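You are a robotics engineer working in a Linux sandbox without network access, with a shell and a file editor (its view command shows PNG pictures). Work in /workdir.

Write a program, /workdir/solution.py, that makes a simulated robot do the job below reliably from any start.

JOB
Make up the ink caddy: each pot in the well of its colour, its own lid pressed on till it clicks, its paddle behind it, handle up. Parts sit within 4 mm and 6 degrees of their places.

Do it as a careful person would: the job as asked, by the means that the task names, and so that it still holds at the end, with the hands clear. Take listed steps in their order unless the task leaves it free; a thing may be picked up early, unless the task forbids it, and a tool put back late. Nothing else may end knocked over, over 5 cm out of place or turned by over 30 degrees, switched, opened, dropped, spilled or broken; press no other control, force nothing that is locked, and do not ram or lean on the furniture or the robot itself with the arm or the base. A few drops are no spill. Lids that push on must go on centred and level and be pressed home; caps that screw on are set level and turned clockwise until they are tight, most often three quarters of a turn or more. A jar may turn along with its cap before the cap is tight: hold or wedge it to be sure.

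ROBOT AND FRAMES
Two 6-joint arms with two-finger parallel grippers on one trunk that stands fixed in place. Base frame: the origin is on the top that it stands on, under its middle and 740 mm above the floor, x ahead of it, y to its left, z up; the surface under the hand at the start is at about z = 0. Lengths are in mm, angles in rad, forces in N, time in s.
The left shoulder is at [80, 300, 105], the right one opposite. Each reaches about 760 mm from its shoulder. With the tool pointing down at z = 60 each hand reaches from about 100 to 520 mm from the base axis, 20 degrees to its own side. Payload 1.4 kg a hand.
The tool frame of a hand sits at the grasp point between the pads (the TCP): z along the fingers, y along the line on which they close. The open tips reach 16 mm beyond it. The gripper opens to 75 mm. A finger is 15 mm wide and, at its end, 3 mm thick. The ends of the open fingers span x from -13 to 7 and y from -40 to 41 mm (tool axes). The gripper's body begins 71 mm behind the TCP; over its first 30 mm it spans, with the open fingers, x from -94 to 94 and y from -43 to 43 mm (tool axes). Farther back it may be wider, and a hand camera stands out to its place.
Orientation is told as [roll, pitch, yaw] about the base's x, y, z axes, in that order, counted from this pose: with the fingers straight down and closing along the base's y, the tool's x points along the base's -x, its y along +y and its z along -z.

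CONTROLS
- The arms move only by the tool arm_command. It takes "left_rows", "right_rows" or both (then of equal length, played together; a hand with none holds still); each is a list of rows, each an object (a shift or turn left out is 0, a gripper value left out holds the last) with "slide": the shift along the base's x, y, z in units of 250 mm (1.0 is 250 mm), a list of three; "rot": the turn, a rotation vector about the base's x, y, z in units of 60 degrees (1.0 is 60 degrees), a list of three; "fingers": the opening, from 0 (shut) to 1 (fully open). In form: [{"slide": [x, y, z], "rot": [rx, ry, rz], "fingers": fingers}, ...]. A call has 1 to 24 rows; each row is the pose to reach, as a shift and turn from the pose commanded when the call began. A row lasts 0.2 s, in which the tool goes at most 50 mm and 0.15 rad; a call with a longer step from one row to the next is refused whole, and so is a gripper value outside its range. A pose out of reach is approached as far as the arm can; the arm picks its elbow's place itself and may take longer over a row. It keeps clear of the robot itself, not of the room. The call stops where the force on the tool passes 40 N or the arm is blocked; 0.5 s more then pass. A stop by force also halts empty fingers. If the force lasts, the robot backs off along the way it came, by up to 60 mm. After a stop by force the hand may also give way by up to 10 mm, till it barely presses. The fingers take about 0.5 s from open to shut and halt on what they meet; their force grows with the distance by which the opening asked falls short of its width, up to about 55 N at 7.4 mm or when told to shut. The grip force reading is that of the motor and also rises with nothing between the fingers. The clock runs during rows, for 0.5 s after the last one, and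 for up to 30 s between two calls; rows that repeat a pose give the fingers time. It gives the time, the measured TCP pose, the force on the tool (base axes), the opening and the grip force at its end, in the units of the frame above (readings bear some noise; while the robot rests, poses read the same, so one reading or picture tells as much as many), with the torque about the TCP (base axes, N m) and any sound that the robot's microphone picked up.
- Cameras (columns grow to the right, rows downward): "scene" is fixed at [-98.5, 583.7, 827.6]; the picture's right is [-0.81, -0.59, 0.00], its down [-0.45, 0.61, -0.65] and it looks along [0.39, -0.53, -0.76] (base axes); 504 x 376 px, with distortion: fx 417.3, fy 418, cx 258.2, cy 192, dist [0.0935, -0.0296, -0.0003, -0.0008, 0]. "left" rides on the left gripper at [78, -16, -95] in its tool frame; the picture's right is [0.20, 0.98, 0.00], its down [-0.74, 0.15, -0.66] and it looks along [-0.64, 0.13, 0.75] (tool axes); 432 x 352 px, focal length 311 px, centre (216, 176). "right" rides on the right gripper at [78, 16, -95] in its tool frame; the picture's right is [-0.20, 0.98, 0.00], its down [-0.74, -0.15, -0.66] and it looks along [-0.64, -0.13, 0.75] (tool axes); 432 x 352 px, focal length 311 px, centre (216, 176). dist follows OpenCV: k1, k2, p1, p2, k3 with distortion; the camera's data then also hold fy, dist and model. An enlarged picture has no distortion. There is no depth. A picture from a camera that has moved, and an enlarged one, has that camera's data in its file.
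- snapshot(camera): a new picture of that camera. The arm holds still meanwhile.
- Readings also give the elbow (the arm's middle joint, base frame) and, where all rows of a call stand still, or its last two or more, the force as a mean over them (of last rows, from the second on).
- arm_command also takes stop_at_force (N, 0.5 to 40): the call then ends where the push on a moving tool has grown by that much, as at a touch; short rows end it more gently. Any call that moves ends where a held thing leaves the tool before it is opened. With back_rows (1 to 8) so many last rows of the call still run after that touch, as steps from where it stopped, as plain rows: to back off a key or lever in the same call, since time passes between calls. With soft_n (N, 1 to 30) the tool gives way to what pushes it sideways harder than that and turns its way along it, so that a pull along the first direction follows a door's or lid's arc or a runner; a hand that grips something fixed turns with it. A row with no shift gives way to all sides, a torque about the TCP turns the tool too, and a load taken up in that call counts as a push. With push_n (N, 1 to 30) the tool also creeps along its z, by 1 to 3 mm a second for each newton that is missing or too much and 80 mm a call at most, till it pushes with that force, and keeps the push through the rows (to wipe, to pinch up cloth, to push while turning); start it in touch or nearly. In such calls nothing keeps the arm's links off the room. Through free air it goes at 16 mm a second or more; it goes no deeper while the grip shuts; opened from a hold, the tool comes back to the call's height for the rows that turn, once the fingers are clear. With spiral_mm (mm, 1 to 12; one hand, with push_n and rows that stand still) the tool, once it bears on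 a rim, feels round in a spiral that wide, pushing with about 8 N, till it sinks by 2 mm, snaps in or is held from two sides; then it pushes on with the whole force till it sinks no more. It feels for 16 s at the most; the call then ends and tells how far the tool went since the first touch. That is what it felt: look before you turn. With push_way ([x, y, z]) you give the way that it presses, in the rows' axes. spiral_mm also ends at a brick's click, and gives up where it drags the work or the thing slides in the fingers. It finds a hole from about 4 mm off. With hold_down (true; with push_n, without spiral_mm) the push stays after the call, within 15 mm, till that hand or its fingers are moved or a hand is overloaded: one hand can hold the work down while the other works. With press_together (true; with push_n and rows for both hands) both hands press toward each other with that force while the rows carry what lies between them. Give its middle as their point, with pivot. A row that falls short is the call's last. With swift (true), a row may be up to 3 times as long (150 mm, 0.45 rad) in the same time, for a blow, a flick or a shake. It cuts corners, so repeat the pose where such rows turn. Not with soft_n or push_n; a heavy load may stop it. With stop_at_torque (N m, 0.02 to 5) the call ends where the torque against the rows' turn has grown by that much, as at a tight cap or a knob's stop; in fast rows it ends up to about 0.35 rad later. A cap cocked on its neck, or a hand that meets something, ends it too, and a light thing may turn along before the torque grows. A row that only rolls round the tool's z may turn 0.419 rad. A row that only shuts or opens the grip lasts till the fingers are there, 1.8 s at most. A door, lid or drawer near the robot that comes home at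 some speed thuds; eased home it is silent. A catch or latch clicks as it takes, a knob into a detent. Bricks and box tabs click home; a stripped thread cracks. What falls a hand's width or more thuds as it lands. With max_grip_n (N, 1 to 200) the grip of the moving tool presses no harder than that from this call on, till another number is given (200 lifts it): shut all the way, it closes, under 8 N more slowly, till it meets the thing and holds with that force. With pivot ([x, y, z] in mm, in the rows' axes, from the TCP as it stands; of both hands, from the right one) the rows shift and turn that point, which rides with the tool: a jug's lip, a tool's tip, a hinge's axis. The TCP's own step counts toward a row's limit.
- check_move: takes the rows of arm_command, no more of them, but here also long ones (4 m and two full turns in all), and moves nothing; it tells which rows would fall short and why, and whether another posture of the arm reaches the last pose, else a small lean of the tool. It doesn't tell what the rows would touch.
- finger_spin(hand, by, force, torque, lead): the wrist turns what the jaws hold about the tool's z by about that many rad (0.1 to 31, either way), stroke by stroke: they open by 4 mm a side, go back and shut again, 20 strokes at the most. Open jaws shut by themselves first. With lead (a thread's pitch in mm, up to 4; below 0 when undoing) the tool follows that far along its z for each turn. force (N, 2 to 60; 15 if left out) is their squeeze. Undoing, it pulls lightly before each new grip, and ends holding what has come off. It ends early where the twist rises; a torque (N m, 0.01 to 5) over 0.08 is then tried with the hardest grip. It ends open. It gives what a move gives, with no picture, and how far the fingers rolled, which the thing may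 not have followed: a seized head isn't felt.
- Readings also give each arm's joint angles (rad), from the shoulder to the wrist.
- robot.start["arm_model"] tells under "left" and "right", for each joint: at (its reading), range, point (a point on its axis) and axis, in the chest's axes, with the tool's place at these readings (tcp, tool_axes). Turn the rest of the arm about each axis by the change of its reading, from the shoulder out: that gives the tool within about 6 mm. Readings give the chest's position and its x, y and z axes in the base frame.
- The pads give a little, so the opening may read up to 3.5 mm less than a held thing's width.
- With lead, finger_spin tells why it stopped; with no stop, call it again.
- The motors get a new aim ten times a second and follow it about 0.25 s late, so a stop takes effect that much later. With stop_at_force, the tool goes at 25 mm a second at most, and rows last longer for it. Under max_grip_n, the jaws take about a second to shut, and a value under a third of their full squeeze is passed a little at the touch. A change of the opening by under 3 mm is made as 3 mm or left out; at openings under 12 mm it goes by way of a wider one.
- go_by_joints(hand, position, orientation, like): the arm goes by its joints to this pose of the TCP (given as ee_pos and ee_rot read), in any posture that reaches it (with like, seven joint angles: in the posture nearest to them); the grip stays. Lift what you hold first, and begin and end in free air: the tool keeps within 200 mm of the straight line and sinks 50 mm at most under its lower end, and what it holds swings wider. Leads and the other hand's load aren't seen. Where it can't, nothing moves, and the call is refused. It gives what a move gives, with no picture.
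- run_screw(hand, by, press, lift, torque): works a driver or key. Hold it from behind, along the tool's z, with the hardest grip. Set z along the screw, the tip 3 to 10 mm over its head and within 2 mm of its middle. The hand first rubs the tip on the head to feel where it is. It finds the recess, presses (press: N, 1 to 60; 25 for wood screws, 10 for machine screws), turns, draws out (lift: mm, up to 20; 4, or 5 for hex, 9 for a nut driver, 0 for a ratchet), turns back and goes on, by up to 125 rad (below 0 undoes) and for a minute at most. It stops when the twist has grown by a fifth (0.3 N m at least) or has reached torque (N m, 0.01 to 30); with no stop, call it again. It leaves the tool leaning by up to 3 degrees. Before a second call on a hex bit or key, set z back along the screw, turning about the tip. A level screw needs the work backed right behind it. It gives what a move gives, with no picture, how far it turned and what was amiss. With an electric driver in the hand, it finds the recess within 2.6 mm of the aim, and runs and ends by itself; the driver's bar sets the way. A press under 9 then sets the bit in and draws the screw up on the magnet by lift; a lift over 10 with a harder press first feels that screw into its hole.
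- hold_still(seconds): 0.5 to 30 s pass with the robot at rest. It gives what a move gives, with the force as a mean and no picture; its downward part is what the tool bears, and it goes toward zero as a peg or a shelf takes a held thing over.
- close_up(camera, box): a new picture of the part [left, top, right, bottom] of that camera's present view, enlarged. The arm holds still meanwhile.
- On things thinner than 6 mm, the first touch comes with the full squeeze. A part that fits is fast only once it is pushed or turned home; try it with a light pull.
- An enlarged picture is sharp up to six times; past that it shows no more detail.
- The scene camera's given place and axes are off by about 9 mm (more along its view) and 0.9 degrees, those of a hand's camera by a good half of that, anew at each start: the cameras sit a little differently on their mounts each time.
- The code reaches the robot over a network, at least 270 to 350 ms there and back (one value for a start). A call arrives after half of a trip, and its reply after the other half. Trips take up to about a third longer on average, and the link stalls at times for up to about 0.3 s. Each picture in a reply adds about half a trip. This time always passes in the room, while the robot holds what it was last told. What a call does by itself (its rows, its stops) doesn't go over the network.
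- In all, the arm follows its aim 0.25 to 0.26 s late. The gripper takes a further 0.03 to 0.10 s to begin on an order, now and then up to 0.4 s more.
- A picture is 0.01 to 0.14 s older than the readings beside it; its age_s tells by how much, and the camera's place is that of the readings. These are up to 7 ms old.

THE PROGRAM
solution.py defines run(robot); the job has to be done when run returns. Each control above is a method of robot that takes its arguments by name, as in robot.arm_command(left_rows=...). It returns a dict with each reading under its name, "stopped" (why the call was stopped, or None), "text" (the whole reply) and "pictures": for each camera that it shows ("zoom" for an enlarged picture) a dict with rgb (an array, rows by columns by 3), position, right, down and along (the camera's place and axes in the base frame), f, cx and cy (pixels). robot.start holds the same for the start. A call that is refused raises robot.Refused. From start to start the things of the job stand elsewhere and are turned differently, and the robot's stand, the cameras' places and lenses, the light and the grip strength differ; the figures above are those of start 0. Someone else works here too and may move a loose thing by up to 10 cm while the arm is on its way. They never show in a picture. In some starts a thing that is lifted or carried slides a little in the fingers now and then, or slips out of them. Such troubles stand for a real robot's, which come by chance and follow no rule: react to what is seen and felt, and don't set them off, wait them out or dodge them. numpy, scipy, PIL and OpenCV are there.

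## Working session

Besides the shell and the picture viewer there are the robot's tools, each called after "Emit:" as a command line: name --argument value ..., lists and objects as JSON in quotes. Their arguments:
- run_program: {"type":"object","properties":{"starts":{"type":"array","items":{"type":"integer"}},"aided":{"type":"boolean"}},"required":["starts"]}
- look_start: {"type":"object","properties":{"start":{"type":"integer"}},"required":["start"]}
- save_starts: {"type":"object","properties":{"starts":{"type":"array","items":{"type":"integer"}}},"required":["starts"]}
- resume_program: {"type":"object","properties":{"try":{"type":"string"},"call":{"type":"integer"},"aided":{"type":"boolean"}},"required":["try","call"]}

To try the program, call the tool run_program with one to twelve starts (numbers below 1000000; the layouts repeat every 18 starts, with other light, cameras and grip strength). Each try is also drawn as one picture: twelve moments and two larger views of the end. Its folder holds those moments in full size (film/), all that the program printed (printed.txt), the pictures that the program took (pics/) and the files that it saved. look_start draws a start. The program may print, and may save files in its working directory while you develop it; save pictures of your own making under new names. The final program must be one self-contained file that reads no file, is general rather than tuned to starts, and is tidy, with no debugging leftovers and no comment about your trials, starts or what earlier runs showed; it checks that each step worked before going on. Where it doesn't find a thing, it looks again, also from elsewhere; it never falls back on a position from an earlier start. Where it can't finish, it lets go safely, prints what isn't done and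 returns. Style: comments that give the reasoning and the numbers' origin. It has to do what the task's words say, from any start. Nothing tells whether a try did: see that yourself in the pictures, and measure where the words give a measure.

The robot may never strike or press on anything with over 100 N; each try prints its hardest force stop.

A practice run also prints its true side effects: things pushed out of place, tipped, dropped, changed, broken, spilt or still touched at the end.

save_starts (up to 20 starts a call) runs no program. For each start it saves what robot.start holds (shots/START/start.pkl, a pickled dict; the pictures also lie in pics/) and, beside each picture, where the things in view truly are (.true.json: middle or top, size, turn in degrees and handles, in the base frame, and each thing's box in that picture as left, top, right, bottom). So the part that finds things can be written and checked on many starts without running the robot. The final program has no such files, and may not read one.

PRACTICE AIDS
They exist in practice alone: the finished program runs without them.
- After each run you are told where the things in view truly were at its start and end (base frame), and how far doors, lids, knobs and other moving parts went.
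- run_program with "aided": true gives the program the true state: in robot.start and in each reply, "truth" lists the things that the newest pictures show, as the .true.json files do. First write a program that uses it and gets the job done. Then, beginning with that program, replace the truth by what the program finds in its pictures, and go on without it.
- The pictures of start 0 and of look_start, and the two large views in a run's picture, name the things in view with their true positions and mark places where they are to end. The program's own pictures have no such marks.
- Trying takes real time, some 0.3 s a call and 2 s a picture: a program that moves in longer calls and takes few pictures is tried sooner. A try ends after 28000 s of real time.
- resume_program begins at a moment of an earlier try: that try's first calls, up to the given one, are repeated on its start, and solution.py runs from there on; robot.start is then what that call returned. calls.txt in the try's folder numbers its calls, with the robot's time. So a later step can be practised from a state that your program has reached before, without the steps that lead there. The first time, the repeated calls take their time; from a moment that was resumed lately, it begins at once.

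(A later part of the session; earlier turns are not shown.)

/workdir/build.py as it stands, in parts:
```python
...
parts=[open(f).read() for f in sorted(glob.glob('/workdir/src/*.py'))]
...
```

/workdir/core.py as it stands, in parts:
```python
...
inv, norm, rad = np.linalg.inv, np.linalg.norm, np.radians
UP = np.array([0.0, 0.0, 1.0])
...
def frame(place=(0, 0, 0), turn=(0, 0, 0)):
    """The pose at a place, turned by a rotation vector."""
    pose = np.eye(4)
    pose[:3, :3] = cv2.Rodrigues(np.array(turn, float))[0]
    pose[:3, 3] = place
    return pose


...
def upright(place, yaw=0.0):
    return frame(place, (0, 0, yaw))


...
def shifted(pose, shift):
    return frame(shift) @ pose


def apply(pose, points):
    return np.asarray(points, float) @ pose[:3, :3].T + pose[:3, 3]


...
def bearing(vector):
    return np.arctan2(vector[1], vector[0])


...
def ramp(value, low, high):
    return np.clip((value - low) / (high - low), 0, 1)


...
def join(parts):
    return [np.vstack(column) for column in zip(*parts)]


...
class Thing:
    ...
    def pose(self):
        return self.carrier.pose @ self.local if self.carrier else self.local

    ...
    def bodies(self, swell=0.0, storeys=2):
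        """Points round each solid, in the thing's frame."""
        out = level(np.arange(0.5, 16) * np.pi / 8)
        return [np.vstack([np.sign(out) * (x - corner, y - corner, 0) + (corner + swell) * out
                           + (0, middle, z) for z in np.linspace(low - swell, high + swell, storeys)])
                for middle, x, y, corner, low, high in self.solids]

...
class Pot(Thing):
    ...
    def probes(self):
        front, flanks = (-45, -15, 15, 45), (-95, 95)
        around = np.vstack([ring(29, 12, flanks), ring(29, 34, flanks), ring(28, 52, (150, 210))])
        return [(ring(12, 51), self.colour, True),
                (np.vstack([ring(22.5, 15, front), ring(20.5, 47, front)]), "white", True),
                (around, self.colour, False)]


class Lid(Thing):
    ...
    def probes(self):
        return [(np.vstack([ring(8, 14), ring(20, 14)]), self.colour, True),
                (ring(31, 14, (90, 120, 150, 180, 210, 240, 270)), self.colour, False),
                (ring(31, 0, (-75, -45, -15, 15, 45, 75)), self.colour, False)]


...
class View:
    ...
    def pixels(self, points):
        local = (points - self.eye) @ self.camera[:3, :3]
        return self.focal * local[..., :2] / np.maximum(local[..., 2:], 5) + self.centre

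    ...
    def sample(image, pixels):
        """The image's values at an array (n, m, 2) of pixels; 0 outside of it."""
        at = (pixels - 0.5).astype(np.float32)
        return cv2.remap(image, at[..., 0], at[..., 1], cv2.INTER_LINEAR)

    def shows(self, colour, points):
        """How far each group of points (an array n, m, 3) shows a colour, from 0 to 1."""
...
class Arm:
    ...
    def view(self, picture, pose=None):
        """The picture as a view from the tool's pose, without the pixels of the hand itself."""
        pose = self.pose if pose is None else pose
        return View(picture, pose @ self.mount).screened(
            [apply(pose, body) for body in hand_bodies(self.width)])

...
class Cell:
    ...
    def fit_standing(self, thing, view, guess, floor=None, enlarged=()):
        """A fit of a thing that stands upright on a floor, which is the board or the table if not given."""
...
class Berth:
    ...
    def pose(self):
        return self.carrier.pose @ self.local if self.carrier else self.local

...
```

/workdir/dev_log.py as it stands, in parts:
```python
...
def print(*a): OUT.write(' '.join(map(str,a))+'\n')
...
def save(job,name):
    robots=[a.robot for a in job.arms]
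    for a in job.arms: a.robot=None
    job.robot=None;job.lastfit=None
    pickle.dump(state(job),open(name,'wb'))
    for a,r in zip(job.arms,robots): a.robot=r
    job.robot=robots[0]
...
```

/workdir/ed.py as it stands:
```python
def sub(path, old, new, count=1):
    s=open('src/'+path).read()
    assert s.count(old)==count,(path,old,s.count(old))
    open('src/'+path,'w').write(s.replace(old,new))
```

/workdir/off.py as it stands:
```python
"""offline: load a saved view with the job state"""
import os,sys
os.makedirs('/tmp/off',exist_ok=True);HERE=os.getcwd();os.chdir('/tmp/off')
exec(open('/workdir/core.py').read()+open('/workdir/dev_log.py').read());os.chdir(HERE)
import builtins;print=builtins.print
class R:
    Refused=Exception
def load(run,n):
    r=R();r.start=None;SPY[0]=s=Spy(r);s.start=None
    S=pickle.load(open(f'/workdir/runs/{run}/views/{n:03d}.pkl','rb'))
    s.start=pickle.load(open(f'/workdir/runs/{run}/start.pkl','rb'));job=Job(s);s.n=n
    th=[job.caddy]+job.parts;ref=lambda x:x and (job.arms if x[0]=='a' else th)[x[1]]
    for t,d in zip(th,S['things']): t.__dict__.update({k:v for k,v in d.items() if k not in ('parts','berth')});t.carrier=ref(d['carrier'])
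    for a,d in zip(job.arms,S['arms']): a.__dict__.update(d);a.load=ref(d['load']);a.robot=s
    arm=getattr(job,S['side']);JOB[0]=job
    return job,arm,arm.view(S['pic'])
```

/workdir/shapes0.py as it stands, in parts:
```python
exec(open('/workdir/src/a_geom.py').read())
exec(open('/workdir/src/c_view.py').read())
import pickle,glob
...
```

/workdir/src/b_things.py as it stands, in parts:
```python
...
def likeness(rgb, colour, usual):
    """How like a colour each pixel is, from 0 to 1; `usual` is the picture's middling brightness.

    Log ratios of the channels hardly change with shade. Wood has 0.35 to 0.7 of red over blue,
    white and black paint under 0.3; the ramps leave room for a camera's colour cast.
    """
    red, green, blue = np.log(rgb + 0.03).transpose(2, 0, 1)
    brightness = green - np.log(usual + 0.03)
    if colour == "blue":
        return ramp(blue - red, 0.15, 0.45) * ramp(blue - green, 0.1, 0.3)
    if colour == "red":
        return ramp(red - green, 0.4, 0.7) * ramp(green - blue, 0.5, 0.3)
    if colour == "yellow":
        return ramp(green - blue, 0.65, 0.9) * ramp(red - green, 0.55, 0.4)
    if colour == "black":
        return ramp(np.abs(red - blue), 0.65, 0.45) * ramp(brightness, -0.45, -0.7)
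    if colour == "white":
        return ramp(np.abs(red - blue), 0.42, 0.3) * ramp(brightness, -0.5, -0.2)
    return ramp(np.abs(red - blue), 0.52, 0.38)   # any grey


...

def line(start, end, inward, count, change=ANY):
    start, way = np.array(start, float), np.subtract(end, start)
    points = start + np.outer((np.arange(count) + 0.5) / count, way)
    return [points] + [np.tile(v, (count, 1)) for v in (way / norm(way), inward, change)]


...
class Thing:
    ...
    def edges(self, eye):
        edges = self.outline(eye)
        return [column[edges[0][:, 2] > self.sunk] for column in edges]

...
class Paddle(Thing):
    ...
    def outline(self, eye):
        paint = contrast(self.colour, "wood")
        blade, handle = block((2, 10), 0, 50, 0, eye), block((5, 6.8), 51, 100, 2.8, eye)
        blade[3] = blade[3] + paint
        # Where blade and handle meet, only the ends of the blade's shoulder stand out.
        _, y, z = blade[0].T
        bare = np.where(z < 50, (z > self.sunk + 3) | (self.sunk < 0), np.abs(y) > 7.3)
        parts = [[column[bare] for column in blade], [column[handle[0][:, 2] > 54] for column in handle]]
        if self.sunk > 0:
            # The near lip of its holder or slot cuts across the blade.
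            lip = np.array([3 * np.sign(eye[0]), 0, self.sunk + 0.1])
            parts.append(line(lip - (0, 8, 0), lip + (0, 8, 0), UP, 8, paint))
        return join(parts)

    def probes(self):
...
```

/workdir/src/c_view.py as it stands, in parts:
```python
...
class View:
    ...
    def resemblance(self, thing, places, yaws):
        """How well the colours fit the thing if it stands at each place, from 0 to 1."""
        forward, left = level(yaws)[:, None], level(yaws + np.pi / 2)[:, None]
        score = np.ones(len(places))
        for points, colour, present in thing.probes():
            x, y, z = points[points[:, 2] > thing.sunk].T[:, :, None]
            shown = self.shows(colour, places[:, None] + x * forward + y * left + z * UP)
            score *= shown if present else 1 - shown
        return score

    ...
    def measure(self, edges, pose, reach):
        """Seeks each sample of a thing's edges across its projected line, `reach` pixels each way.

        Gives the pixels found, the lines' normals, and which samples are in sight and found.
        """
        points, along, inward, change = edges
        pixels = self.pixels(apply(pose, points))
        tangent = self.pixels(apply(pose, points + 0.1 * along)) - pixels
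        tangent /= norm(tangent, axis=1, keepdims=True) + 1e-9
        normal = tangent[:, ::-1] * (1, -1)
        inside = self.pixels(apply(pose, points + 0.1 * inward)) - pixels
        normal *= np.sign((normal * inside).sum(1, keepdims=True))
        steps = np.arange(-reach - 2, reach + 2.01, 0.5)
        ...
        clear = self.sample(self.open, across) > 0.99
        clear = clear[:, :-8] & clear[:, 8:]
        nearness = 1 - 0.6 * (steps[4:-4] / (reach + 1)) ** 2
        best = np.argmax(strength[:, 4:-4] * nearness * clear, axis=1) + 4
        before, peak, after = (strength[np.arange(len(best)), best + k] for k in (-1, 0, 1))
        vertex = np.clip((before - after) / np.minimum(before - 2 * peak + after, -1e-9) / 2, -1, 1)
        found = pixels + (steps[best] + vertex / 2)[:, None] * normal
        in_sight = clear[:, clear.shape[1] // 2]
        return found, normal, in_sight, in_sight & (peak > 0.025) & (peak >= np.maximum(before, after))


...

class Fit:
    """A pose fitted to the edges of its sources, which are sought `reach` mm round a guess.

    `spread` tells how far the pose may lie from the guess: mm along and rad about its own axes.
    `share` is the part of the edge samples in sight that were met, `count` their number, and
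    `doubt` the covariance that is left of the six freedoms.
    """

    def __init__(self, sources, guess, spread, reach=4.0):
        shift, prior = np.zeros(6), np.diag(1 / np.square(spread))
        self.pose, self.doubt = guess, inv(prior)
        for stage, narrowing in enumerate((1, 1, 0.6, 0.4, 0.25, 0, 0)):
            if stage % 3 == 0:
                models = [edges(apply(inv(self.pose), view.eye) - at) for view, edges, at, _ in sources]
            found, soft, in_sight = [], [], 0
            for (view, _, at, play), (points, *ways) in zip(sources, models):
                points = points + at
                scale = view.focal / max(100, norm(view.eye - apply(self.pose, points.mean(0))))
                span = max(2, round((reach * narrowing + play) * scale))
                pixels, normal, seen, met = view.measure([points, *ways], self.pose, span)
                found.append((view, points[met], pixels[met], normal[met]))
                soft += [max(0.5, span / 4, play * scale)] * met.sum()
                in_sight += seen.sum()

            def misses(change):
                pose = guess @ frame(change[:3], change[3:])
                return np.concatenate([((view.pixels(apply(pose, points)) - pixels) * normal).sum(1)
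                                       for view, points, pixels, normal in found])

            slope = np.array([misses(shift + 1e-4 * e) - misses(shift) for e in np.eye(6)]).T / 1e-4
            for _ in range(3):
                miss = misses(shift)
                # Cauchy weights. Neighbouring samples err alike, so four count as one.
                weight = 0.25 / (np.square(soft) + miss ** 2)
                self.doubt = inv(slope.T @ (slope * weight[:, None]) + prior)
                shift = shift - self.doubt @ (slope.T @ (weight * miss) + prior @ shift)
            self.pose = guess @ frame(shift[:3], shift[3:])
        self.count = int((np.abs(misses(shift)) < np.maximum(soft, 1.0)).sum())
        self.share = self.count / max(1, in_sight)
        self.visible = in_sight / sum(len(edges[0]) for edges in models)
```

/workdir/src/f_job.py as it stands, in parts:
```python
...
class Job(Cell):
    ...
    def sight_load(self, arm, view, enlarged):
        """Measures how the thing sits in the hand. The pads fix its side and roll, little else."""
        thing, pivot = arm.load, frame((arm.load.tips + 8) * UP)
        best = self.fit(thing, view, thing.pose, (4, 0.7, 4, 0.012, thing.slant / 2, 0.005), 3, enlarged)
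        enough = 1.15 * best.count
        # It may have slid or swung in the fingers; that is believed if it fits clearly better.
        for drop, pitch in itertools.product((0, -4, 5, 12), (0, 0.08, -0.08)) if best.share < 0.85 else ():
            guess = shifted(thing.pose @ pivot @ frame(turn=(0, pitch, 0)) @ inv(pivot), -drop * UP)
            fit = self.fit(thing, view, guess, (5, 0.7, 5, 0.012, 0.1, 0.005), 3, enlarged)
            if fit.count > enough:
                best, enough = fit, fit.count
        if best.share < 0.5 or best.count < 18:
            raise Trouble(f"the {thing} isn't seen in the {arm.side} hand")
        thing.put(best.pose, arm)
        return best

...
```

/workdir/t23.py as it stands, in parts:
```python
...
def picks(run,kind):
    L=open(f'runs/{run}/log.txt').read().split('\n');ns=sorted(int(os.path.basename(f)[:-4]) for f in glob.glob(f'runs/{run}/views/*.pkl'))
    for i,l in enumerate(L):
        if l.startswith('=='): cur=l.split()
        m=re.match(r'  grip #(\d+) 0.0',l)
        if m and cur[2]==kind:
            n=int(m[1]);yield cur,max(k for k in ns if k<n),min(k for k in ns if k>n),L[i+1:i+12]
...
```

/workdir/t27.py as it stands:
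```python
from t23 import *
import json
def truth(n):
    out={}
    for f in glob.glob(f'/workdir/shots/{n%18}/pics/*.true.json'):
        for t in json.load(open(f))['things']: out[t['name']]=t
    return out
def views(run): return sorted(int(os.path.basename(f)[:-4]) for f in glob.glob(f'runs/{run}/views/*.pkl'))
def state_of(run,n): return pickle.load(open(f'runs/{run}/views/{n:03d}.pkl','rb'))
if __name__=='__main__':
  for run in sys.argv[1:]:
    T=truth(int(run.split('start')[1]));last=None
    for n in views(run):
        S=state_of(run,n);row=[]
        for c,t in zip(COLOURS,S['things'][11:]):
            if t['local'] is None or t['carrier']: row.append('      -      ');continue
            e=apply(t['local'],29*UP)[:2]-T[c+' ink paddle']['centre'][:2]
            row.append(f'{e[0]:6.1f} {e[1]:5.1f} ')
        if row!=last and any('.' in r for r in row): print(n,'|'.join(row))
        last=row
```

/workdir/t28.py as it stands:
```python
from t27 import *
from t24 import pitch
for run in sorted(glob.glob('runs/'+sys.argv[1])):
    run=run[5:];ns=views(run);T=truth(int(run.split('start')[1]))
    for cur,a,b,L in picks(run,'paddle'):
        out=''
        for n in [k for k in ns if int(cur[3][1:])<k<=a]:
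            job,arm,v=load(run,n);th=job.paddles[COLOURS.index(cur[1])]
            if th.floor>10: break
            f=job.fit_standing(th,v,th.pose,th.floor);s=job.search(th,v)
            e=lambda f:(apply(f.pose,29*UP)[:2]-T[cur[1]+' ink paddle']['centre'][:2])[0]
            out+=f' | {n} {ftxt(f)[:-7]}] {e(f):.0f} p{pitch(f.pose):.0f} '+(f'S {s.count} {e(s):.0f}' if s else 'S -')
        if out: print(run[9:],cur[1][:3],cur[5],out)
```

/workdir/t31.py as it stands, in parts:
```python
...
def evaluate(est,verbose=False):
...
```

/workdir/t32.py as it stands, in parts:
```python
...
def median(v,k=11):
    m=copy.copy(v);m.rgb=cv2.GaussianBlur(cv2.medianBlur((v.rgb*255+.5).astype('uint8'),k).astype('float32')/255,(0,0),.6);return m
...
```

View /workdir/pics/m.png

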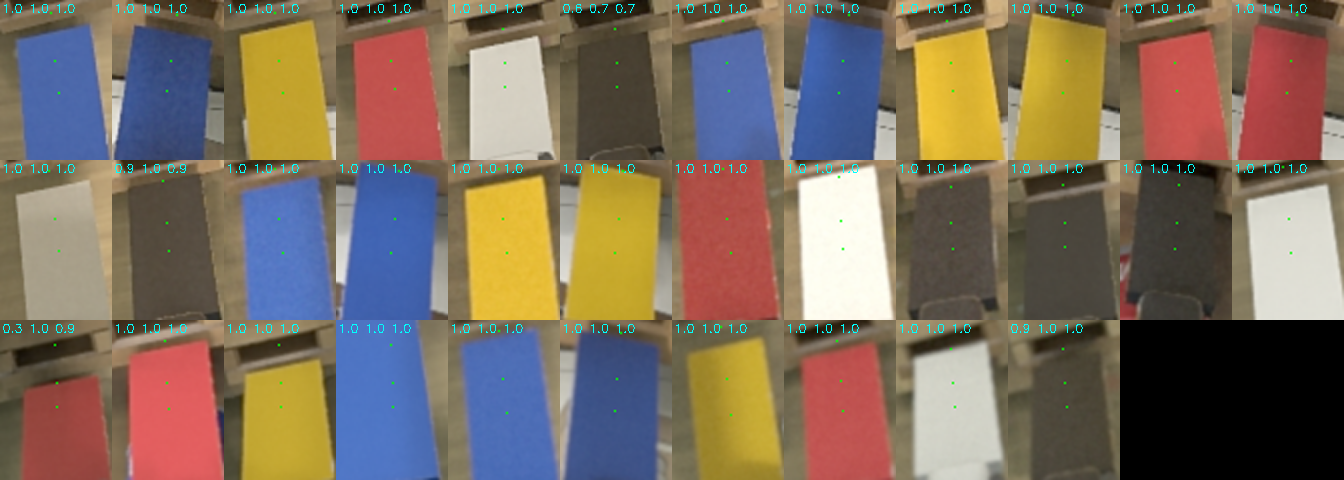

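```bash
cd /workdir && timeout 550 python3 t28.py '029_*' 2>&1 | cut -c1-170
```

```text
10 blu 26  | 425 [62 0.97 r1.00] 8 p-2 S 62 8 | 427 [57 0.89 r1.00] 9 p-2 S 61 9
10 blu 26  | 425 [62 0.97 r1.00] 8 p-2 S 62 8 | 427 [57 0.89 r1.00] 9 p-2 S 61 9 | 431 [17 0.27 r0.08] -1 p-4 S -
10 yel 26  | 483 [62 0.86 r1.00] 9 p-2 S 65 9 | 485 [59 0.97 r1.00] 10 p-3 S 59 10
10 yel 26  | 483 [62 0.86 r1.00] 9 p-2 S 65 9 | 485 [59 0.97 r1.00] 10 p-3 S 59 10 | 489 [25 0.37 r0.16] 13 p2 S -
10 red 18  | 513 [53 0.78 r1.00] 9 p-2 S 57 10 | 515 [57 0.79 r1.00] 6 p1 S 55 7
10 red 18  | 513 [53 0.78 r1.00] 9 p-2 S 57 10 | 515 [57 0.79 r1.00] 6 p1 S 55 7 | 519 [20 0.24 r0.17] 4 p-1 S -
10 whi 10  | 541 [59 0.87 r0.99] 9 p-2 S 62 9 | 543 [63 0.88 r1.00] 11 p-2 S 63 10
10 whi 10  | 541 [59 0.87 r0.99] 9 p-2 S 62 9 | 543 [63 0.88 r1.00] 11 p-2 S 63 10 | 547 [25 0.28 r0.14] 7 p-5 S -
10 bla 10  | 569 [55 0.81 r0.72] 10 p-2 S 54 11 | 571 [50 0.69 r0.37] 11 p6 S -
10 bla 10  | 569 [55 0.81 r0.72] 10 p-2 S 54 11 | 571 [50 0.69 r0.37] 11 p6 S - | 575 [30 0.33 r0.12] 5 p-4 S -
11 blu 18  | 456 [59 0.92 r1.00] 10 p-2 S 57 10 | 458 [55 0.86 r1.00] 11 p-2 S 58 12
11 blu 18  | 456 [59 0.92 r1.00] 10 p-2 S 57 10 | 458 [55 0.86 r1.00] 11 p-2 S 58 12 | 462 [19 0.25 r0.17] 16 p4 S -
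11 yel 18  | 515 [61 0.95 r1.00] 13 p-2 S 62 13 | 517 [62 0.97 r1.00] 14 p-3 S 62 14
11 yel 18  | 515 [61 0.95 r1.00] 13 p-2 S 62 13 | 517 [62 0.97 r1.00] 14 p-3 S 62 14 | 521 [23 0.27 r0.08] 4 p-4 S -
11 red 18  | 584 [59 0.87 r1.00] 11 p-2 S 60 11 | 586 [57 0.84 r1.00] 11 p-3 S 56 11
11 red 18  | 584 [59 0.87 r1.00] 11 p-2 S 60 11 | 586 [57 0.84 r1.00] 11 p-3 S 56 11 | 590 [25 0.29 r0.09] 5 p-4 S -
11 whi 26  | 653 [46 0.72 r0.85] 12 p-4 S 50 12 | 655 [58 0.91 r0.78] 13 p-6 S 62 11
11 whi 26  | 653 [46 0.72 r0.85] 12 p-4 S 50 12 | 655 [58 0.91 r0.78] 13 p-6 S 62 11 | 659 [18 0.26 r0.56] 9 p-0 S -
11 bla 18  | 684 [53 0.83 r0.97] 12 p-2 S 55 12 | 686 [47 0.73 r0.78] 12 p6 S 50 12
11 bla 18  | 684 [53 0.83 r0.97] 12 p-2 S 55 12 | 686 [47 0.73 r0.78] 12 p6 S 50 12 | 690 [27 0.36 r0.00] 19 p2 S -
17 blu 26  | 476 [54 0.84 r1.00] -18 p-3 S 53 -18 | 478 [53 0.83 r1.00] -17 p-4 S 56 -17
17 blu 26  | 476 [54 0.84 r1.00] -18 p-3 S 53 -18 | 478 [53 0.83 r1.00] -17 p-4 S 56 -17 | 482 [21 0.30 r0.13] -23 p-3 S -
17 yel 26  | 554 [58 0.85 r1.00] -16 p-3 S 61 -16 | 556 [56 0.88 r1.00] -15 p-3 S 57 -16
17 yel 26  | 554 [58 0.85 r1.00] -16 p-3 S 61 -16 | 556 [56 0.88 r1.00] -15 p-3 S 57 -16 | 560 [21 0.31 r0.12] -24 p-4 S -
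17 red 26  | 665 [42 0.66 r1.00] -9 p2 S 45 -18 | 667 [42 0.71 r1.00] -13 p-3 S 39 -14
17 red 26  | 665 [42 0.66 r1.00] -9 p2 S 45 -18 | 667 [42 0.71 r1.00] -13 p-3 S 39 -14 | 673 [32 0.46 r0.17] -7 p-2 S -
17 whi 18  | 698 [60 0.94 r1.00] -16 p3 S 61 -16 | 700 [62 0.97 r1.00] -15 p3 S 62 -15
17 whi 18  | 698 [60 0.94 r1.00] -16 p3 S 61 -16 | 700 [62 0.97 r1.00] -15 p3 S 62 -15 | 704 [22 0.27 r0.26] -14 p-2 S -
17 bla 10  | 747 [52 0.81 r0.73] -13 p-1 S 48 -13 | 749 [47 0.73 r0.56] -14 p7 S -
17 bla 10  | 747 [52 0.81 r0.73] -13 p-1 S 48 -13 | 749 [47 0.73 r0.56] -14 p7 S - | 755 [43 0.54 r0.27] -6 p-5 S -
4 bla 10  | 486 [50 0.78 r0.39] 9 p5 S - | 488 [53 0.83 r0.27] 10 p-2 S -
4 bla 10  | 486 [50 0.78 r0.39] 9 p5 S - | 488 [53 0.83 r0.27] 10 p-2 S - | 493 [27 0.32 r0.07] 4 p-0 S -
4 whi 26  | 547 [60 0.94 r1.00] 6 p-2 S 62 6 | 549 [55 0.98 r1.00] 7 p-3 S 54 7
4 whi 26  | 547 [60 0.94 r1.00] 6 p-2 S 62 6 | 549 [55 0.98 r1.00] 7 p-3 S 54 7 | 555 [17 0.28 r0.21] -2 p-0 S -
4 red 10  | 576 [46 0.72 r0.88] 9 p-3 S 44 9 | 578 [50 0.78 r1.00] 10 p-3 S 51 10
4 yel 10  | 803 [58 0.91 r0.94] 16 p-5 S 51 15 | 805 [58 0.91 r0.90] 17 p-5 S 58 17
4 yel 10  | 803 [58 0.91 r0.94] 16 p-5 S 51 15 | 805 [58 0.91 r0.90] 17 p-5 S 58 17 | 809 [15 0.18 r0.08] 9 p-1 S -
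4 blu 10  | 831 [22 0.34 r0.33] 11 p4 S 37 64 | 833 [27 0.42 r0.75] 67 p1 S 34 51 | 835 [35 0.55 r1.00] 44 p-1 S 39 44
4 blu 10  | 831 [22 0.34 r0.33] 11 p4 S 37 64 | 833 [27 0.42 r0.75] 67 p1 S 34 51 | 835 [35 0.55 r1.00] 44 p-1 S 39 44 | 841 [23 0.29 r0.31] 40 p0 S -
7 blu 26  | 432 [39 0.61 r0.75] 15 p-3 S 44 7 | 434 [40 0.69 r1.00] 9 p-4 S 41 9
7 blu 26  | 432 [39 0.61 r0.75] 15 p-3 S 44 7 | 434 [40 0.69 r1.00] 9 p-4 S 41 9 | 439 [22 0.33 r0.17] 13 p-0 S -
7 yel 30  | 499 [32 0.44 r0.48] 22 p-3 S 45 8 | 501 [45 0.70 r1.00] 9 p-5 S 46 6
7 yel 30  | 499 [32 0.44 r0.48] 22 p-3 S 45 8 | 501 [45 0.70 r1.00] 9 p-5 S 46 6 | 507 [16 0.27 r0.40] 13 p3 S -
7 red 18  | 532 [34 0.53 r0.70] 20 p-1 S 42 5 | 534 [27 0.42 r0.75] 17 p-3 S 48 10
7 red 18  | 532 [34 0.53 r0.70] 20 p-1 S 42 5 | 534 [27 0.42 r0.75] 17 p-3 S 48 10 | 539 [15 0.19 r0.13] 7 p-1 S -
7 whi 10  | 573 [59 0.92 r1.00] 9 p-2 S 61 9 | 575 [59 0.92 r1.00] 11 p-2 S 57 11
7 whi 10  | 573 [59 0.92 r1.00] 9 p-2 S 61 9 | 575 [59 0.92 r1.00] 11 p-2 S 57 11 | 580 [19 0.25 r0.17] 10 p1 S -
7 bla 10  | 621 [36 0.56 r0.65] 11 p-3 S - | 623 [39 0.61 r0.60] 12 p-3 S -
7 bla 10  | 621 [36 0.56 r0.65] 11 p-3 S - | 623 [39 0.61 r0.60] 12 p-3 S - | 627 [20 0.24 r0.08] 5 p-2 S -
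```

```bash
cd /workdir && cat > t35.py <<'E'
from t27 import *
import off
off.print=lambda *a:None
ims=[]
for run in sorted(glob.glob('runs/02[89]_*')):
    run=run[5:];ns=views(run);seen=set()
    for cur,a,b,L in picks(run,'paddle'):
        if cur[1]!='black' or cur[3] in seen: continue
        seen.add(cur[3])
        for n in [k for k in ns if int(cur[3][1:])<k<=a][:2]:
            job,arm,v=load(run,n);th=job.paddles[4]
            if th.floor>10: break
            f=job.fit_standing(th,v,th.pose,th.floor);P=upright(f.pose[:3,3],bearing(v.eye-f.pose[:3,3]))
            usual=np.median(v.rgb[v.open>=1,1]);out=''
            for pts,c,pr in th.probes():
                px=v.pixels(apply(P,pts[pts[:,2]>29]))[None];rgb=v.sample(v.rgb,px)[0];l=np.log(rgb+.03)
                out+=f" | {v.shows(c,apply(P,pts[pts[:,2]>29])[None])[0]:.2f} c{np.median(l[:,0]-l[:,2]):.2f} b{np.median(l[:,1])-np.log(usual+.03):.2f}"
            print(run[2:3]+run[9:],n,f'{f.share:.2f} r{f.resemblance:.2f}',out)
            pts=np.vstack([apply(P,p) for p,_,_ in th.probes()]);im=draw=(255*v.rgb**.7).astype('uint8')
            for u in v.pixels(pts).astype(int):
                if 0<=u[0]<432 and 0<=u[1]<352: im[u[1],u[0]]=(0,255,0)
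            c=int(v.pixels(pts)[:,0].mean());ims.append(im[:300,max(0,c-55):max(0,c-55)+110])
k=13
while len(ims)%k: ims.append(0*ims[0])
Image.fromarray(np.vstack([np.hstack(ims[i:i+k]) for i in range(0,len(ims),k)])).save('pics/m.png')
E
python3 t35.py
```

```text
81 510 0.66 r0.57  | 1.00 c0.26 b-0.99 | 1.00 c0.17 b-1.00 | 0.37 c0.46 b-0.52 | 0.10 c0.42 b-0.34
81 512 0.73 r0.43  | 1.00 c0.24 b-0.95 | 0.80 c0.18 b-0.86 | 0.38 c0.46 b-0.44 | 0.13 c0.42 b-0.40
811 698 0.77 r0.78  | 1.00 c0.40 b-1.04 | 0.80 c0.37 b-0.98 | 0.03 c0.55 b-0.33 | 0.00 c0.56 b-0.25
811 700 0.82 r0.75  | 1.00 c0.38 b-0.96 | 0.75 c0.35 b-0.86 | 0.00 c0.56 b-0.32 | 0.00 c0.52 b-0.30
813 712 0.79 r0.34  | 0.70 c0.51 b-1.17 | 0.72 c0.52 b-1.10 | 0.28 c0.55 b-0.61 | 0.05 c0.53 b-0.48
813 714 0.53 r0.33  | 0.65 c0.53 b-1.00 | 0.92 c0.42 b-0.96 | 0.19 c0.55 b-0.46 | 0.32 c0.50 b-0.56
83 770 0.58 r0.77  | 1.00 c0.30 b-0.97 | 1.00 c0.31 b-0.93 | 0.22 c0.54 b-0.55 | 0.02 c0.51 b-0.36
83 772 0.58 r0.61  | 1.00 c0.28 b-0.78 | 0.75 c0.27 b-0.80 | 0.15 c0.54 b-0.35 | 0.05 c0.51 b-0.34
84 498 0.85 r0.46  | 1.00 c0.22 b-0.96 | 0.88 c0.21 b-0.93 | 0.44 c0.42 b-0.52 | 0.07 c0.38 b-0.44
84 500 0.76 r0.39  | 1.00 c0.28 b-0.82 | 0.97 c0.17 b-0.84 | 0.44 c0.42 b-0.42 | 0.28 c0.36 b-0.53
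910 569 0.81 r0.72  | 1.00 c0.40 b-1.17 | 1.00 c0.34 b-1.15 | 0.27 c0.51 b-0.46 | 0.03 c0.49 b-0.39
910 571 0.69 r0.37  | 0.97 c0.44 b-1.11 | 1.00 c0.40 b-1.02 | 0.24 c0.51 b-0.39 | 0.49 c0.46 b-0.58
911 684 0.83 r0.97  | 1.00 c0.38 b-1.00 | 1.00 c0.38 b-1.03 | 0.03 c0.56 b-0.33 | 0.00 c0.54 b-0.37
911 686 0.73 r0.78  | 1.00 c0.39 b-0.97 | 0.79 c0.35 b-0.87 | 0.01 c0.56 b-0.28 | 0.00 c0.52 b-0.34
917 747 0.81 r0.73  | 1.00 c0.27 b-0.92 | 0.99 c0.26 b-0.87 | 0.26 c0.51 b-0.48 | 0.00 c0.47 b-0.27
917 749 0.73 r0.56  | 1.00 c0.33 b-0.91 | 0.82 c0.25 b-0.80 | 0.24 c0.52 b-0.29 | 0.09 c0.51 b-0.46
94 486 0.78 r0.39  | 1.00 c0.21 b-1.01 | 0.77 c0.19 b-0.93 | 0.49 c0.42 b-0.56 | 0.00 c0.39 b-0.42
94 488 0.83 r0.27  | 1.00 c0.27 b-0.82 | 0.77 c0.11 b-0.84 | 0.45 c0.43 b-0.44 | 0.38 c0.37 b-0.51
97 621 0.56 r0.65  | 1.00 c0.34 b-1.12 | 1.00 c0.22 b-1.09 | 0.35 c0.44 b-0.51 | 0.00 c0.43 b-0.27
97 623 0.61 r0.60  | 1.00 c0.35 b-0.97 | 1.00 c0.16 b-0.96 | 0.40 c0.44 b-0.55 | 0.00 c0.44 b-0.25
```

View /workdir/pics/m.png

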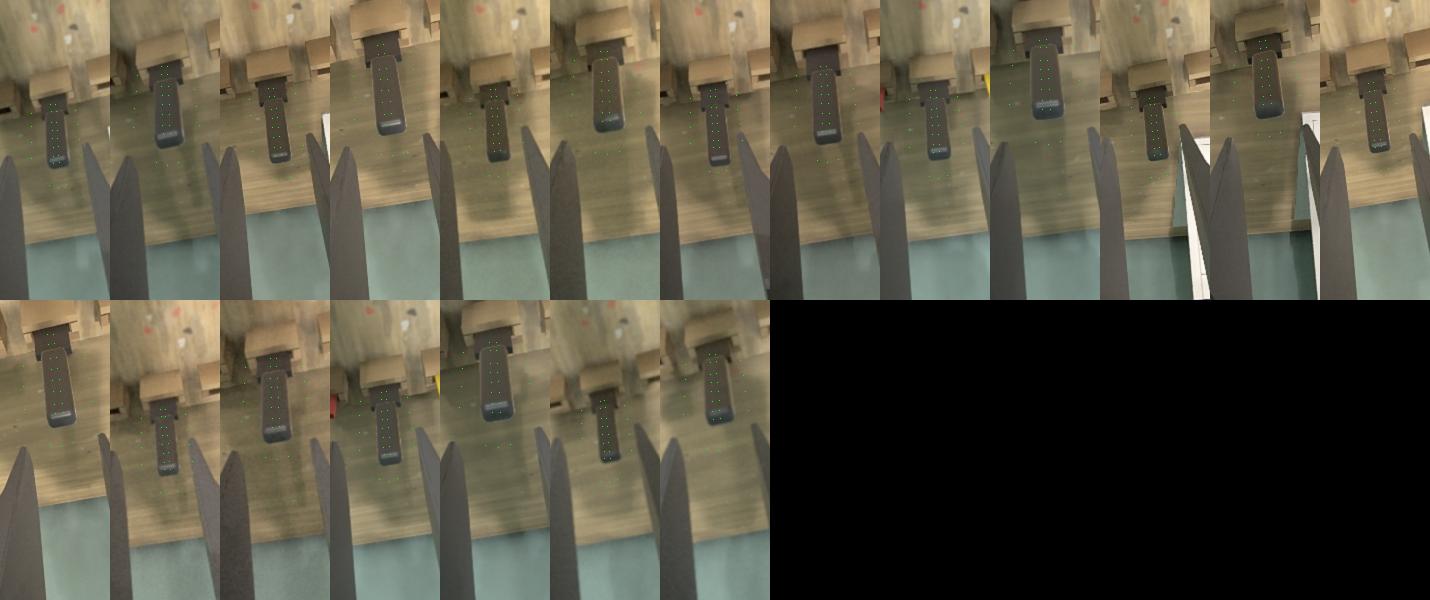

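```bash
cd /workdir && cat > t36.py <<'E'
from t27 import *
import off
off.print=lambda *a:None
rec=collections.defaultdict(list)
for run in sorted(glob.glob('runs/02[89]_*')):
    run=run[5:];ns=views(run)
    for n in ns[::2]:
        job,arm,v=load(run,n)
        if v.focal>400: continue
        for th in (job.pots[4],job.lids[4],job.paddles[4]):
            if th.local is None or th.carrier in job.arms: continue
            if isinstance(th,Pot) and job.lids[4].carrier is th: continue
            c=v.pixels(apply(th.pose,np.vstack(th.bodies())))
            if v.sample(v.open,c[None]).mean()<.8: continue
            f=job.fit_standing(th,v,th.pose,th.floor)
            if f.share<.65 or f.visible<.65: continue
            P=upright(f.pose[:3,3],bearing(v.eye-f.pose[:3,3]));usual=np.median(v.rgb[v.open>=1,1]);row=[]
            for pts,c,pr in th.probes():
                if c!='black': continue
                px=v.pixels(apply(P,pts[pts[:,2]>th.sunk]))[None];l=np.log(v.sample(v.rgb,px)[0]+.03);ok=v.sample(v.open,px)[0]>.9
                row.append((pr,(l[:,0]-l[:,2])[ok],(l[:,1]-np.log(usual+.03))[ok],len(ok)))
            rec[type(th).__name__+('C' if th.carrier else '')].append(row)
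pickle.dump(dict(rec),open('black.pkl','wb'))
E
timeout 570 python3 t36.py; cat > t37.py <<'E'
from core import *
import pickle
np.set_printoptions(precision=2,suppress=True)
rec=pickle.load(open('black.pkl','rb'))
for name,(t,f) in dict(now=((-.45,-.7),(-.45,-.7)),a=((-.55,-.8),(-.55,-.8)),b=((-.5,-.75),(-.5,-.75)),c=((-.45,-.7),(-.65,-.9)),d=((-.3,-.6),(-.65,-.9))).items():
  for k,rows in rec.items():
    s=[]
    for row in rows:
        p=1
        for pr,c,b,n in row:
            m=((ramp(abs(c),.65,.45)*ramp(b,*(t if pr else f))).sum()+.5*(n-len(c)))/n;p*=m if pr else 1-m
        s.append(p)
    print(name,k,len(s),np.percentile(s,(0,5,15,50)))
E
python3 t37.py
```

```text
now Paddle 69 [0.   0.31 0.38 0.69]
now Pot 28 [0.   0.   0.03 0.87]
now Lid 46 [0.37 0.42 0.54 0.71]
now PotC 35 [0.   0.09 0.22 0.76]
now LidC 22 [0.39 0.42 0.53 0.75]
now PaddleC 15 [0.38 0.39 0.46 0.76]
a Paddle 69 [0.   0.3  0.38 0.71]
a Pot 28 [0.   0.   0.04 0.95]
a Lid 46 [0.07 0.13 0.54 0.76]
a PotC 35 [0.   0.01 0.13 0.77]
a LidC 22 [0.34 0.43 0.49 0.6 ]
a PaddleC 15 [0.37 0.38 0.55 0.78]
b Paddle 69 [0.   0.31 0.4  0.7 ]
b Pot 28 [0.   0.   0.03 0.92]
b Lid 46 [0.22 0.29 0.53 0.77]
b PotC 35 [0.   0.03 0.15 0.76]
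b LidC 22 [0.39 0.44 0.51 0.7 ]
b PaddleC 15 [0.38 0.38 0.51 0.78]
c Paddle 69 [0.19 0.32 0.41 0.75]
c Pot 28 [0.   0.   0.05 1.  ]
c Lid 46 [0.37 0.46 0.68 0.92]
c PotC 35 [0.   0.09 0.22 0.83]
c LidC 22 [0.49 0.53 0.62 0.77]
c PaddleC 15 [0.42 0.42 0.57 0.78]
d Paddle 69 [0.19 0.33 0.42 0.8 ]
d Pot 28 [0.   0.01 0.08 1.  ]
d Lid 46 [0.65 0.72 0.74 0.93]
d PotC 35 [0.   0.23 0.48 0.85]
d LidC 22 [0.49 0.53 0.66 0.77]
d PaddleC 15 [0.45 0.47 0.57 0.78]
```

```bash
cd /workdir && cat > t38.py <<'E'
from t27 import *
import off
off.print=lambda *a:None
ims=[]
for run in sorted(glob.glob('runs/02[89]_*')):
    run=run[5:];ns=views(run)
    for n in ns[::2]:
        if n>330: break
        job,arm,v=load(run,n);th=job.pots[4]
        if v.focal>400 or th.local is None or th.carrier in job.arms or job.lids[4].carrier is th: continue
        c=v.pixels(apply(th.pose,np.vstack(th.bodies())))
        if v.sample(v.open,c[None]).mean()<.8: continue
        f=job.fit_standing(th,v,th.pose,th.floor)
        if f.share<.65 or f.visible<.65 or f.resemblance>.4: continue
        P=upright(f.pose[:3,3],bearing(v.eye-f.pose[:3,3]))
        s=[v.shows(c,apply(P,p[p[:,2]>th.sunk])[None])[0] for p,c,_ in th.probes()]
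        c=np.clip(v.pixels(apply(f.pose,[35*UP]))[0].astype(int),60,(372,292));im=(255*v.rgb**.7).astype('uint8')[c[1]-60:c[1]+60,c[0]-60:c[0]+60].copy()
        cv2.putText(im,f'{run[2]}.{run[9:]}:{n}',(2,12),0,.4,(0,255,255),1);cv2.putText(im,' '.join(f'{o:.1f}' for o in s),(2,115),0,.4,(0,255,255),1);ims.append(im)
k=10
while len(ims)%k: ims.append(0*ims[0])
Image.fromarray(np.vstack([np.hstack(ims[i:i+k]) for i in range(0,len(ims),k)])).save('pics/m.png')
E
timeout 500 python3 t38.py
```

```text
(no output)
```

View /workdir/pics/m.png

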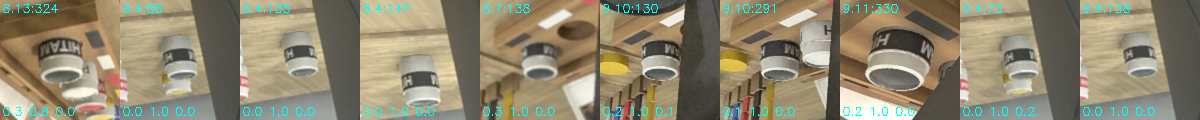

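```bash
cd /workdir && cp -r src src_029 && cat > e30.py <<'E'
from ed import sub
# colours
sub('b_things.py','''    if colour == "black":
        return ramp(np.abs(red - blue), 0.65, 0.45) * ramp(brightness, -0.45, -0.7)
''','''    if colour in ("black", "deep black"):
        # Black paint lies about 1 under the usual brightness, and wood in the hand's shadow 0.5.
        limit = -0.4 if colour == "black" else -0.65
        return ramp(np.abs(red - blue), 0.65, 0.45) * ramp(brightness, limit, limit - 0.25)
''')
sub('c_view.py','''            shown = self.shows(colour, places[:, None] + x * forward + y * left + z * UP)
''','''            colour = "deep black" if colour == "black" and not present else colour
            shown = self.shows(colour, places[:, None] + x * forward + y * left + z * UP)
''')
# held outline
sub('b_things.py','''        parts = [[column[bare] for column in blade], [column[handle[0][:, 2] > 54] for column in handle]]
        if self.sunk > 0:
            # The near lip of its holder or slot cuts across the blade.
            lip = np.array([3 * np.sign(eye[0]), 0, self.sunk + 0.1])
            parts.append(line(lip - (0, 8, 0), lip + (0, 8, 0), UP, 8, paint))
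        return join(parts)
''','''        if self.sunk < 0:
            # In the hand the fingers flank the handle. Its top alone tells how the paddle has
            # swung, so that edge counts fourfold.
            top = (handle[0][:, 2] > 97) & (np.abs(handle[1][:, 1]) > 0.9)
            return join([only(blade, bare)] + [only(handle, top)] * 4)
        # The near lip of its holder or slot cuts across the blade.
        lip = np.array([3 * np.sign(eye[0]), 0, self.sunk + 0.1])
        return join([only(blade, bare), only(handle, handle[0][:, 2] > 54),
                     line(lip - (0, 8, 0), lip + (0, 8, 0), UP, 8, paint)])
''')
sub('b_things.py','''def line(start,''','''def only(edges, kept):
    return [column[kept] for column in edges]


def line(start,''')
sub('b_things.py','''        return [column[edges[0][:, 2] > self.sunk] for column in edges]''','''        return only(edges, edges[0][:, 2] > self.sunk)''')
# strength
sub('c_view.py','''        Gives the pixels found, the lines' normals, and which samples are in sight and found.
''','''        Gives the pixels found, the lines' normals, which samples are in sight, and how strong an
        edge each has found, or 0.
''')
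sub('c_view.py','''        return found, normal, in_sight, in_sight & (peak > 0.025) & (peak >= np.maximum(before, after))
''','''        met = in_sight & (peak > 0.025) & (peak >= np.maximum(before, after))
        return found, normal, in_sight, peak * met
''')
sub('c_view.py','''    `share` is the part of the edge samples in sight that were met, `count` their number, and
    `doubt` the covariance that is left of the six freedoms.
''','''    `share` is the part of the edge samples in sight that were met and `count` their number. In
    `strength` faint edges, as of shadows and highlights, count for less. `doubt` is the covariance
    that is left of the six freedoms.
''')
sub('c_view.py','''            found, soft, in_sight = [], [], 0
''','''            found, soft, peaks, in_sight = [], [], [], 0
''')
sub('c_view.py','''                pixels, normal, seen, met = view.measure([points, *ways], self.pose, span)
''','''                pixels, normal, seen, peak = view.measure([points, *ways], self.pose, span)
                met = peak > 0
''')
sub('c_view.py','''                in_sight += seen.sum()
''','''                peaks += list(peak[met])
                in_sight += seen.sum()
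''')
sub('c_view.py','''        self.share = self.count''','''        self.strength = np.minimum(peaks, CAPS) @ np.exp(-misses(shift) ** 2 / 2)
        self.share = self.count''')
sub('c_view.py','''class Fit:''','''CAPS=0.3
class Fit:''')
sub('f_job.py','''        best = self.fit(thing, view, thing.pose, (4, 0.7, 4, 0.012, thing.slant / 2, 0.005), 3, enlarged)
        enough = 1.15 * best.count
        # It may have slid or swung in the fingers; that is believed if it fits clearly better.
        for drop, pitch in itertools.product((0, -4, 5, 12), (0, 0.08, -0.08)) if best.share < 0.85 else ():
            guess = shifted(thing.pose @ pivot @ frame(turn=(0, pitch, 0)) @ inv(pivot), -drop * UP)
            fit = self.fit(thing, view, guess, (5, 0.7, 5, 0.012, 0.1, 0.005), 3, enlarged)
            if fit.count > enough:
                best, enough = fit, fit.count
''','''        best = self.fit(thing, view, thing.pose, (4, 0.7, 4, 0.012, thing.swing, 0.005), 3, enlarged)
        # It may have slid or swung in the fingers; that is believed if it fits clearly better.
        if thing.turns or best.share < 0.85:
            enough = 1.1 * best.strength
            for drop, pitch in itertools.product((0, -4, 4, 8, 12), (0, 0.08, -0.08)):
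                guess = shifted(thing.pose @ pivot @ frame(turn=(0, pitch, 0)) @ inv(pivot), -drop * UP)
                fit = self.fit(thing, view, guess, (5, 0.7, 5, 0.012, 0.1, 0.005), 4, enlarged)
                if fit.strength > enough:
                    best, enough = fit, fit.strength
''')
sub('f_job.py','thing.swing,','SW(thing),')
E
python3 e30.py && echo 'SW=lambda t:0.04 if t.turns else t.slant/2' >> src/f_job.py && python3 build.py && cat > t39.py <<'E'
from t31 import *
import off
off.CAPS=float(sys.argv[1])
def est(job,arm,v,z):
    return job.sight_load(arm,v,[z])
evaluate(est,True)
E
(python3 t39.py 0.15 > /tmp/a.txt 2>&1 &  python3 t39.py 0.3 > /tmp/b.txt 2>&1; wait); cat /tmp/a.txt /tmp/b.txt
```

```text
1522 lines
8.1blu -2.0 -1.6 -1.6 | 8.1blu -3.8 -3.1 | 8.1yel -2.9 -3.1 -3.2 | 8.1red -10.9 -3.1 -14.4 | 8.1whi -0.1 0.2 | 8.1bla -10.0 -10.4 -10.5 | 8.11blu -2.0 -4.1 -4.1 | 8.11blu 0.5 0.4 | 8.11yel -3.0 -3.0 -2.9 | 8.11yel 0.4 0.4 0.3 | 8.11red -6.5 -6.1 -5.3 | 8.11red -0.4 -0.0 0.1 0.0 0.0 | 8.11whi -5.4 -4.6 -4.5 -4.7 -4.7 | 8.11bla -1.1 -4.0 -4.0 | 8.13blu -5.9 -5.8 -5.8 | 8.13blu -1.3 -1.3 -1.3 | 8.13yel -2.1 -2.0 -2.0 | 8.13yel 0.2 -0.1 0.0 0.0 | 8.13red -3.1 -3.0 | 8.13whi 0.2 0.3 | 8.13bla -2.6 -2.8 -2.8 | 8.3blu -3.5 -3.6 | 8.3blu -0.7 -0.8 -0.8 | 8.3yel -2.0 -2.3 -2.2 -2.2 -2.1 | 8.3yel -0.2 -0.7 -0.8 -0.6 -0.6 -0.5 -0.7 -0.6 -0.4 -0.4 | 8.3red -3.5 -3.6 -3.7 | 8.3whi -1.9 -1.3 | 8.3bla -7.9 -8.0 -6.9 | 8.4bla -2.2 -2.5 -2.5 | 8.4bla -0.7 -0.7 | 8.4whi -1.5 -1.5 -1.4 | 8.4red -3.0 -12.8 -13.3 | 8.4yel -1.3 -1.3 -1.3 | 8.4blu -4.4 -4.9 -4.9 | 8.7blu -5.5 -5.6 -5.6 | 8.7blu -1.6 -1.7 | 8.7yel -3.5 -3.5 -3.1 -3.0 | 8.7red -4.4 -4.5 | 9.10blu -3.4 -3.5 | 9.10blu -1.5 -1.4 -1.4 | 9.10yel -2.2 -3.3 -3.3 | 9.10red -4.6 -3.1 | 9.10whi -1.2 -1.1 |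 9.10bla -2.3 -1.7 -1.4 | 9.11blu -5.8 -6.0 -5.9 | 9.11blu -0.1 -0.0 | 9.11yel -2.9 -2.8 -2.9 | 9.11yel 0.6 0.8 0.8 | 9.11red -0.1 -0.1 -0.1 | 9.11whi -4.5 -4.6 -4.6 | 9.11bla -4.5 -4.0 -4.0 | 9.17blu -3.1 -3.2 -3.3 | 9.17blu -1.4 -1.0 -1.0 -1.0 | 9.17yel -2.3 -2.8 -2.8 -2.8 | 9.17yel -1.1 -0.6 -1.1 -1.0 | 9.17red -3.0 -3.0 -3.0 | 9.17whi -1.4 -1.5 -1.4 -1.3 -1.4 | 9.17bla -2.9 -2.8 -2.8 -2.8 | 9.4bla -2.5 -2.6 | 9.4bla -0.2 -0.4 -0.5 | 9.4whi -3.4 -4.6 | 9.4red -2.2 -3.1 -3.2 | 9.4yel -1.9 -1.7 -1.7 | 9.7blu -5.9 -6.0 -6.0 | 9.7blu -2.3 -2.1 -2.1 | 9.7yel -5.1 -4.1 -3.8 | 9.7red -6.0 -4.9 -4.9 -4.9 -4.9 | 9.7whi -1.4 -1.3 -1.6 -1.6 -1.4 | 9.7bla -4.4 -4.4 -4.4
69 mean -2.99 sd 2.77 >3: 10 step rms 1.47
8.1blu -2.0 -1.6 -1.6 | 8.1blu -0.0 0.2 | 8.1yel -2.9 -3.1 -3.2 | 8.1red -10.9 -6.7 -6.8 | 8.1whi -0.1 0.2 | 8.1bla -10.0 -10.4 -10.5 | 8.11blu -2.0 -4.1 -4.1 | 8.11blu 0.5 0.4 | 8.11yel -3.0 -3.0 -2.9 | 8.11yel 0.4 0.4 0.3 | 8.11red -6.5 -6.1 -5.3 | 8.11red -0.4 -0.0 0.1 0.0 0.0 | 8.11whi -5.4 -4.6 -4.5 -4.7 -4.7 | 8.11bla -1.1 -4.0 -4.0 | 8.13blu -5.9 -5.8 -5.8 | 8.13blu -1.3 -1.3 -1.3 | 8.13yel -4.0 -2.2 -2.0 | 8.13yel 0.2 -0.1 0.0 0.0 | 8.13red -3.1 -3.0 | 8.13whi 0.2 0.3 | 8.13bla -2.6 -2.8 -2.8 | 8.3blu -3.5 -3.6 | 8.3blu -0.7 -0.8 -0.8 | 8.3yel -2.0 -2.3 -2.2 -2.2 -2.1 | 8.3yel -0.2 -0.7 -0.8 -0.6 -0.6 -0.5 -0.7 -0.6 -0.4 -0.4 | 8.3red -3.5 -3.6 -3.7 | 8.3whi -1.9 -1.3 | 8.3bla -1.6 -3.8 -3.2 | 8.4bla -2.2 -2.5 -2.5 | 8.4bla -0.7 -0.7 | 8.4whi -1.5 -1.5 -1.4 | 8.4red -3.0 -6.0 -6.3 | 8.4yel -1.3 -1.3 -1.3 | 8.4blu -4.4 -4.9 -4.9 | 8.7blu -5.5 -5.6 -5.6 | 8.7blu -1.6 -1.7 | 8.7yel -3.8 -3.7 -3.1 -3.2 | 8.7red -4.4 -4.4 | 9.10blu -3.4 -3.5 | 9.10blu -1.5 -1.4 -1.4 | 9.10yel -3.8 -3.5 -3.4 | 9.10red -4.6 -3.1 | 9.10whi -1.2 -1.1 | 9.10bla -2.3 -1.7 -1.4 | 9.11blu -5.8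 -6.0 -5.9 | 9.11blu -0.1 -0.0 | 9.11yel -2.9 -2.8 -2.9 | 9.11yel 0.6 0.8 0.8 | 9.11red -0.1 -0.1 -0.1 | 9.11whi -4.5 -4.6 -4.6 | 9.11bla -4.5 -4.0 -4.0 | 9.17blu -3.1 -3.2 -3.3 | 9.17blu -1.4 -1.0 -1.0 -1.0 | 9.17yel -2.3 -2.8 -2.8 -2.8 | 9.17yel -1.1 -0.6 -1.1 -1.0 | 9.17red -3.0 -3.0 -3.0 | 9.17whi -1.4 -1.5 -1.4 -1.3 -1.4 | 9.17bla -2.9 -2.8 -2.8 -2.8 | 9.4bla -2.5 -2.6 | 9.4bla -0.2 -0.4 -0.5 | 9.4whi -3.4 -4.6 | 9.4red -2.2 -3.5 -3.6 | 9.4yel -1.9 -1.7 -1.7 | 9.7blu -5.9 -6.0 -6.0 | 9.7blu -2.3 -2.1 -2.1 | 9.7yel -5.1 -4.6 -4.8 | 9.7red -6.0 -4.9 -4.9 -4.9 -4.9 | 9.7whi -1.4 -1.3 -1.6 -1.6 -1.4 | 9.7bla -4.3 -4.5 -4.4
69 mean -2.7 sd 2.11 >3: 9 step rms 0.65
```

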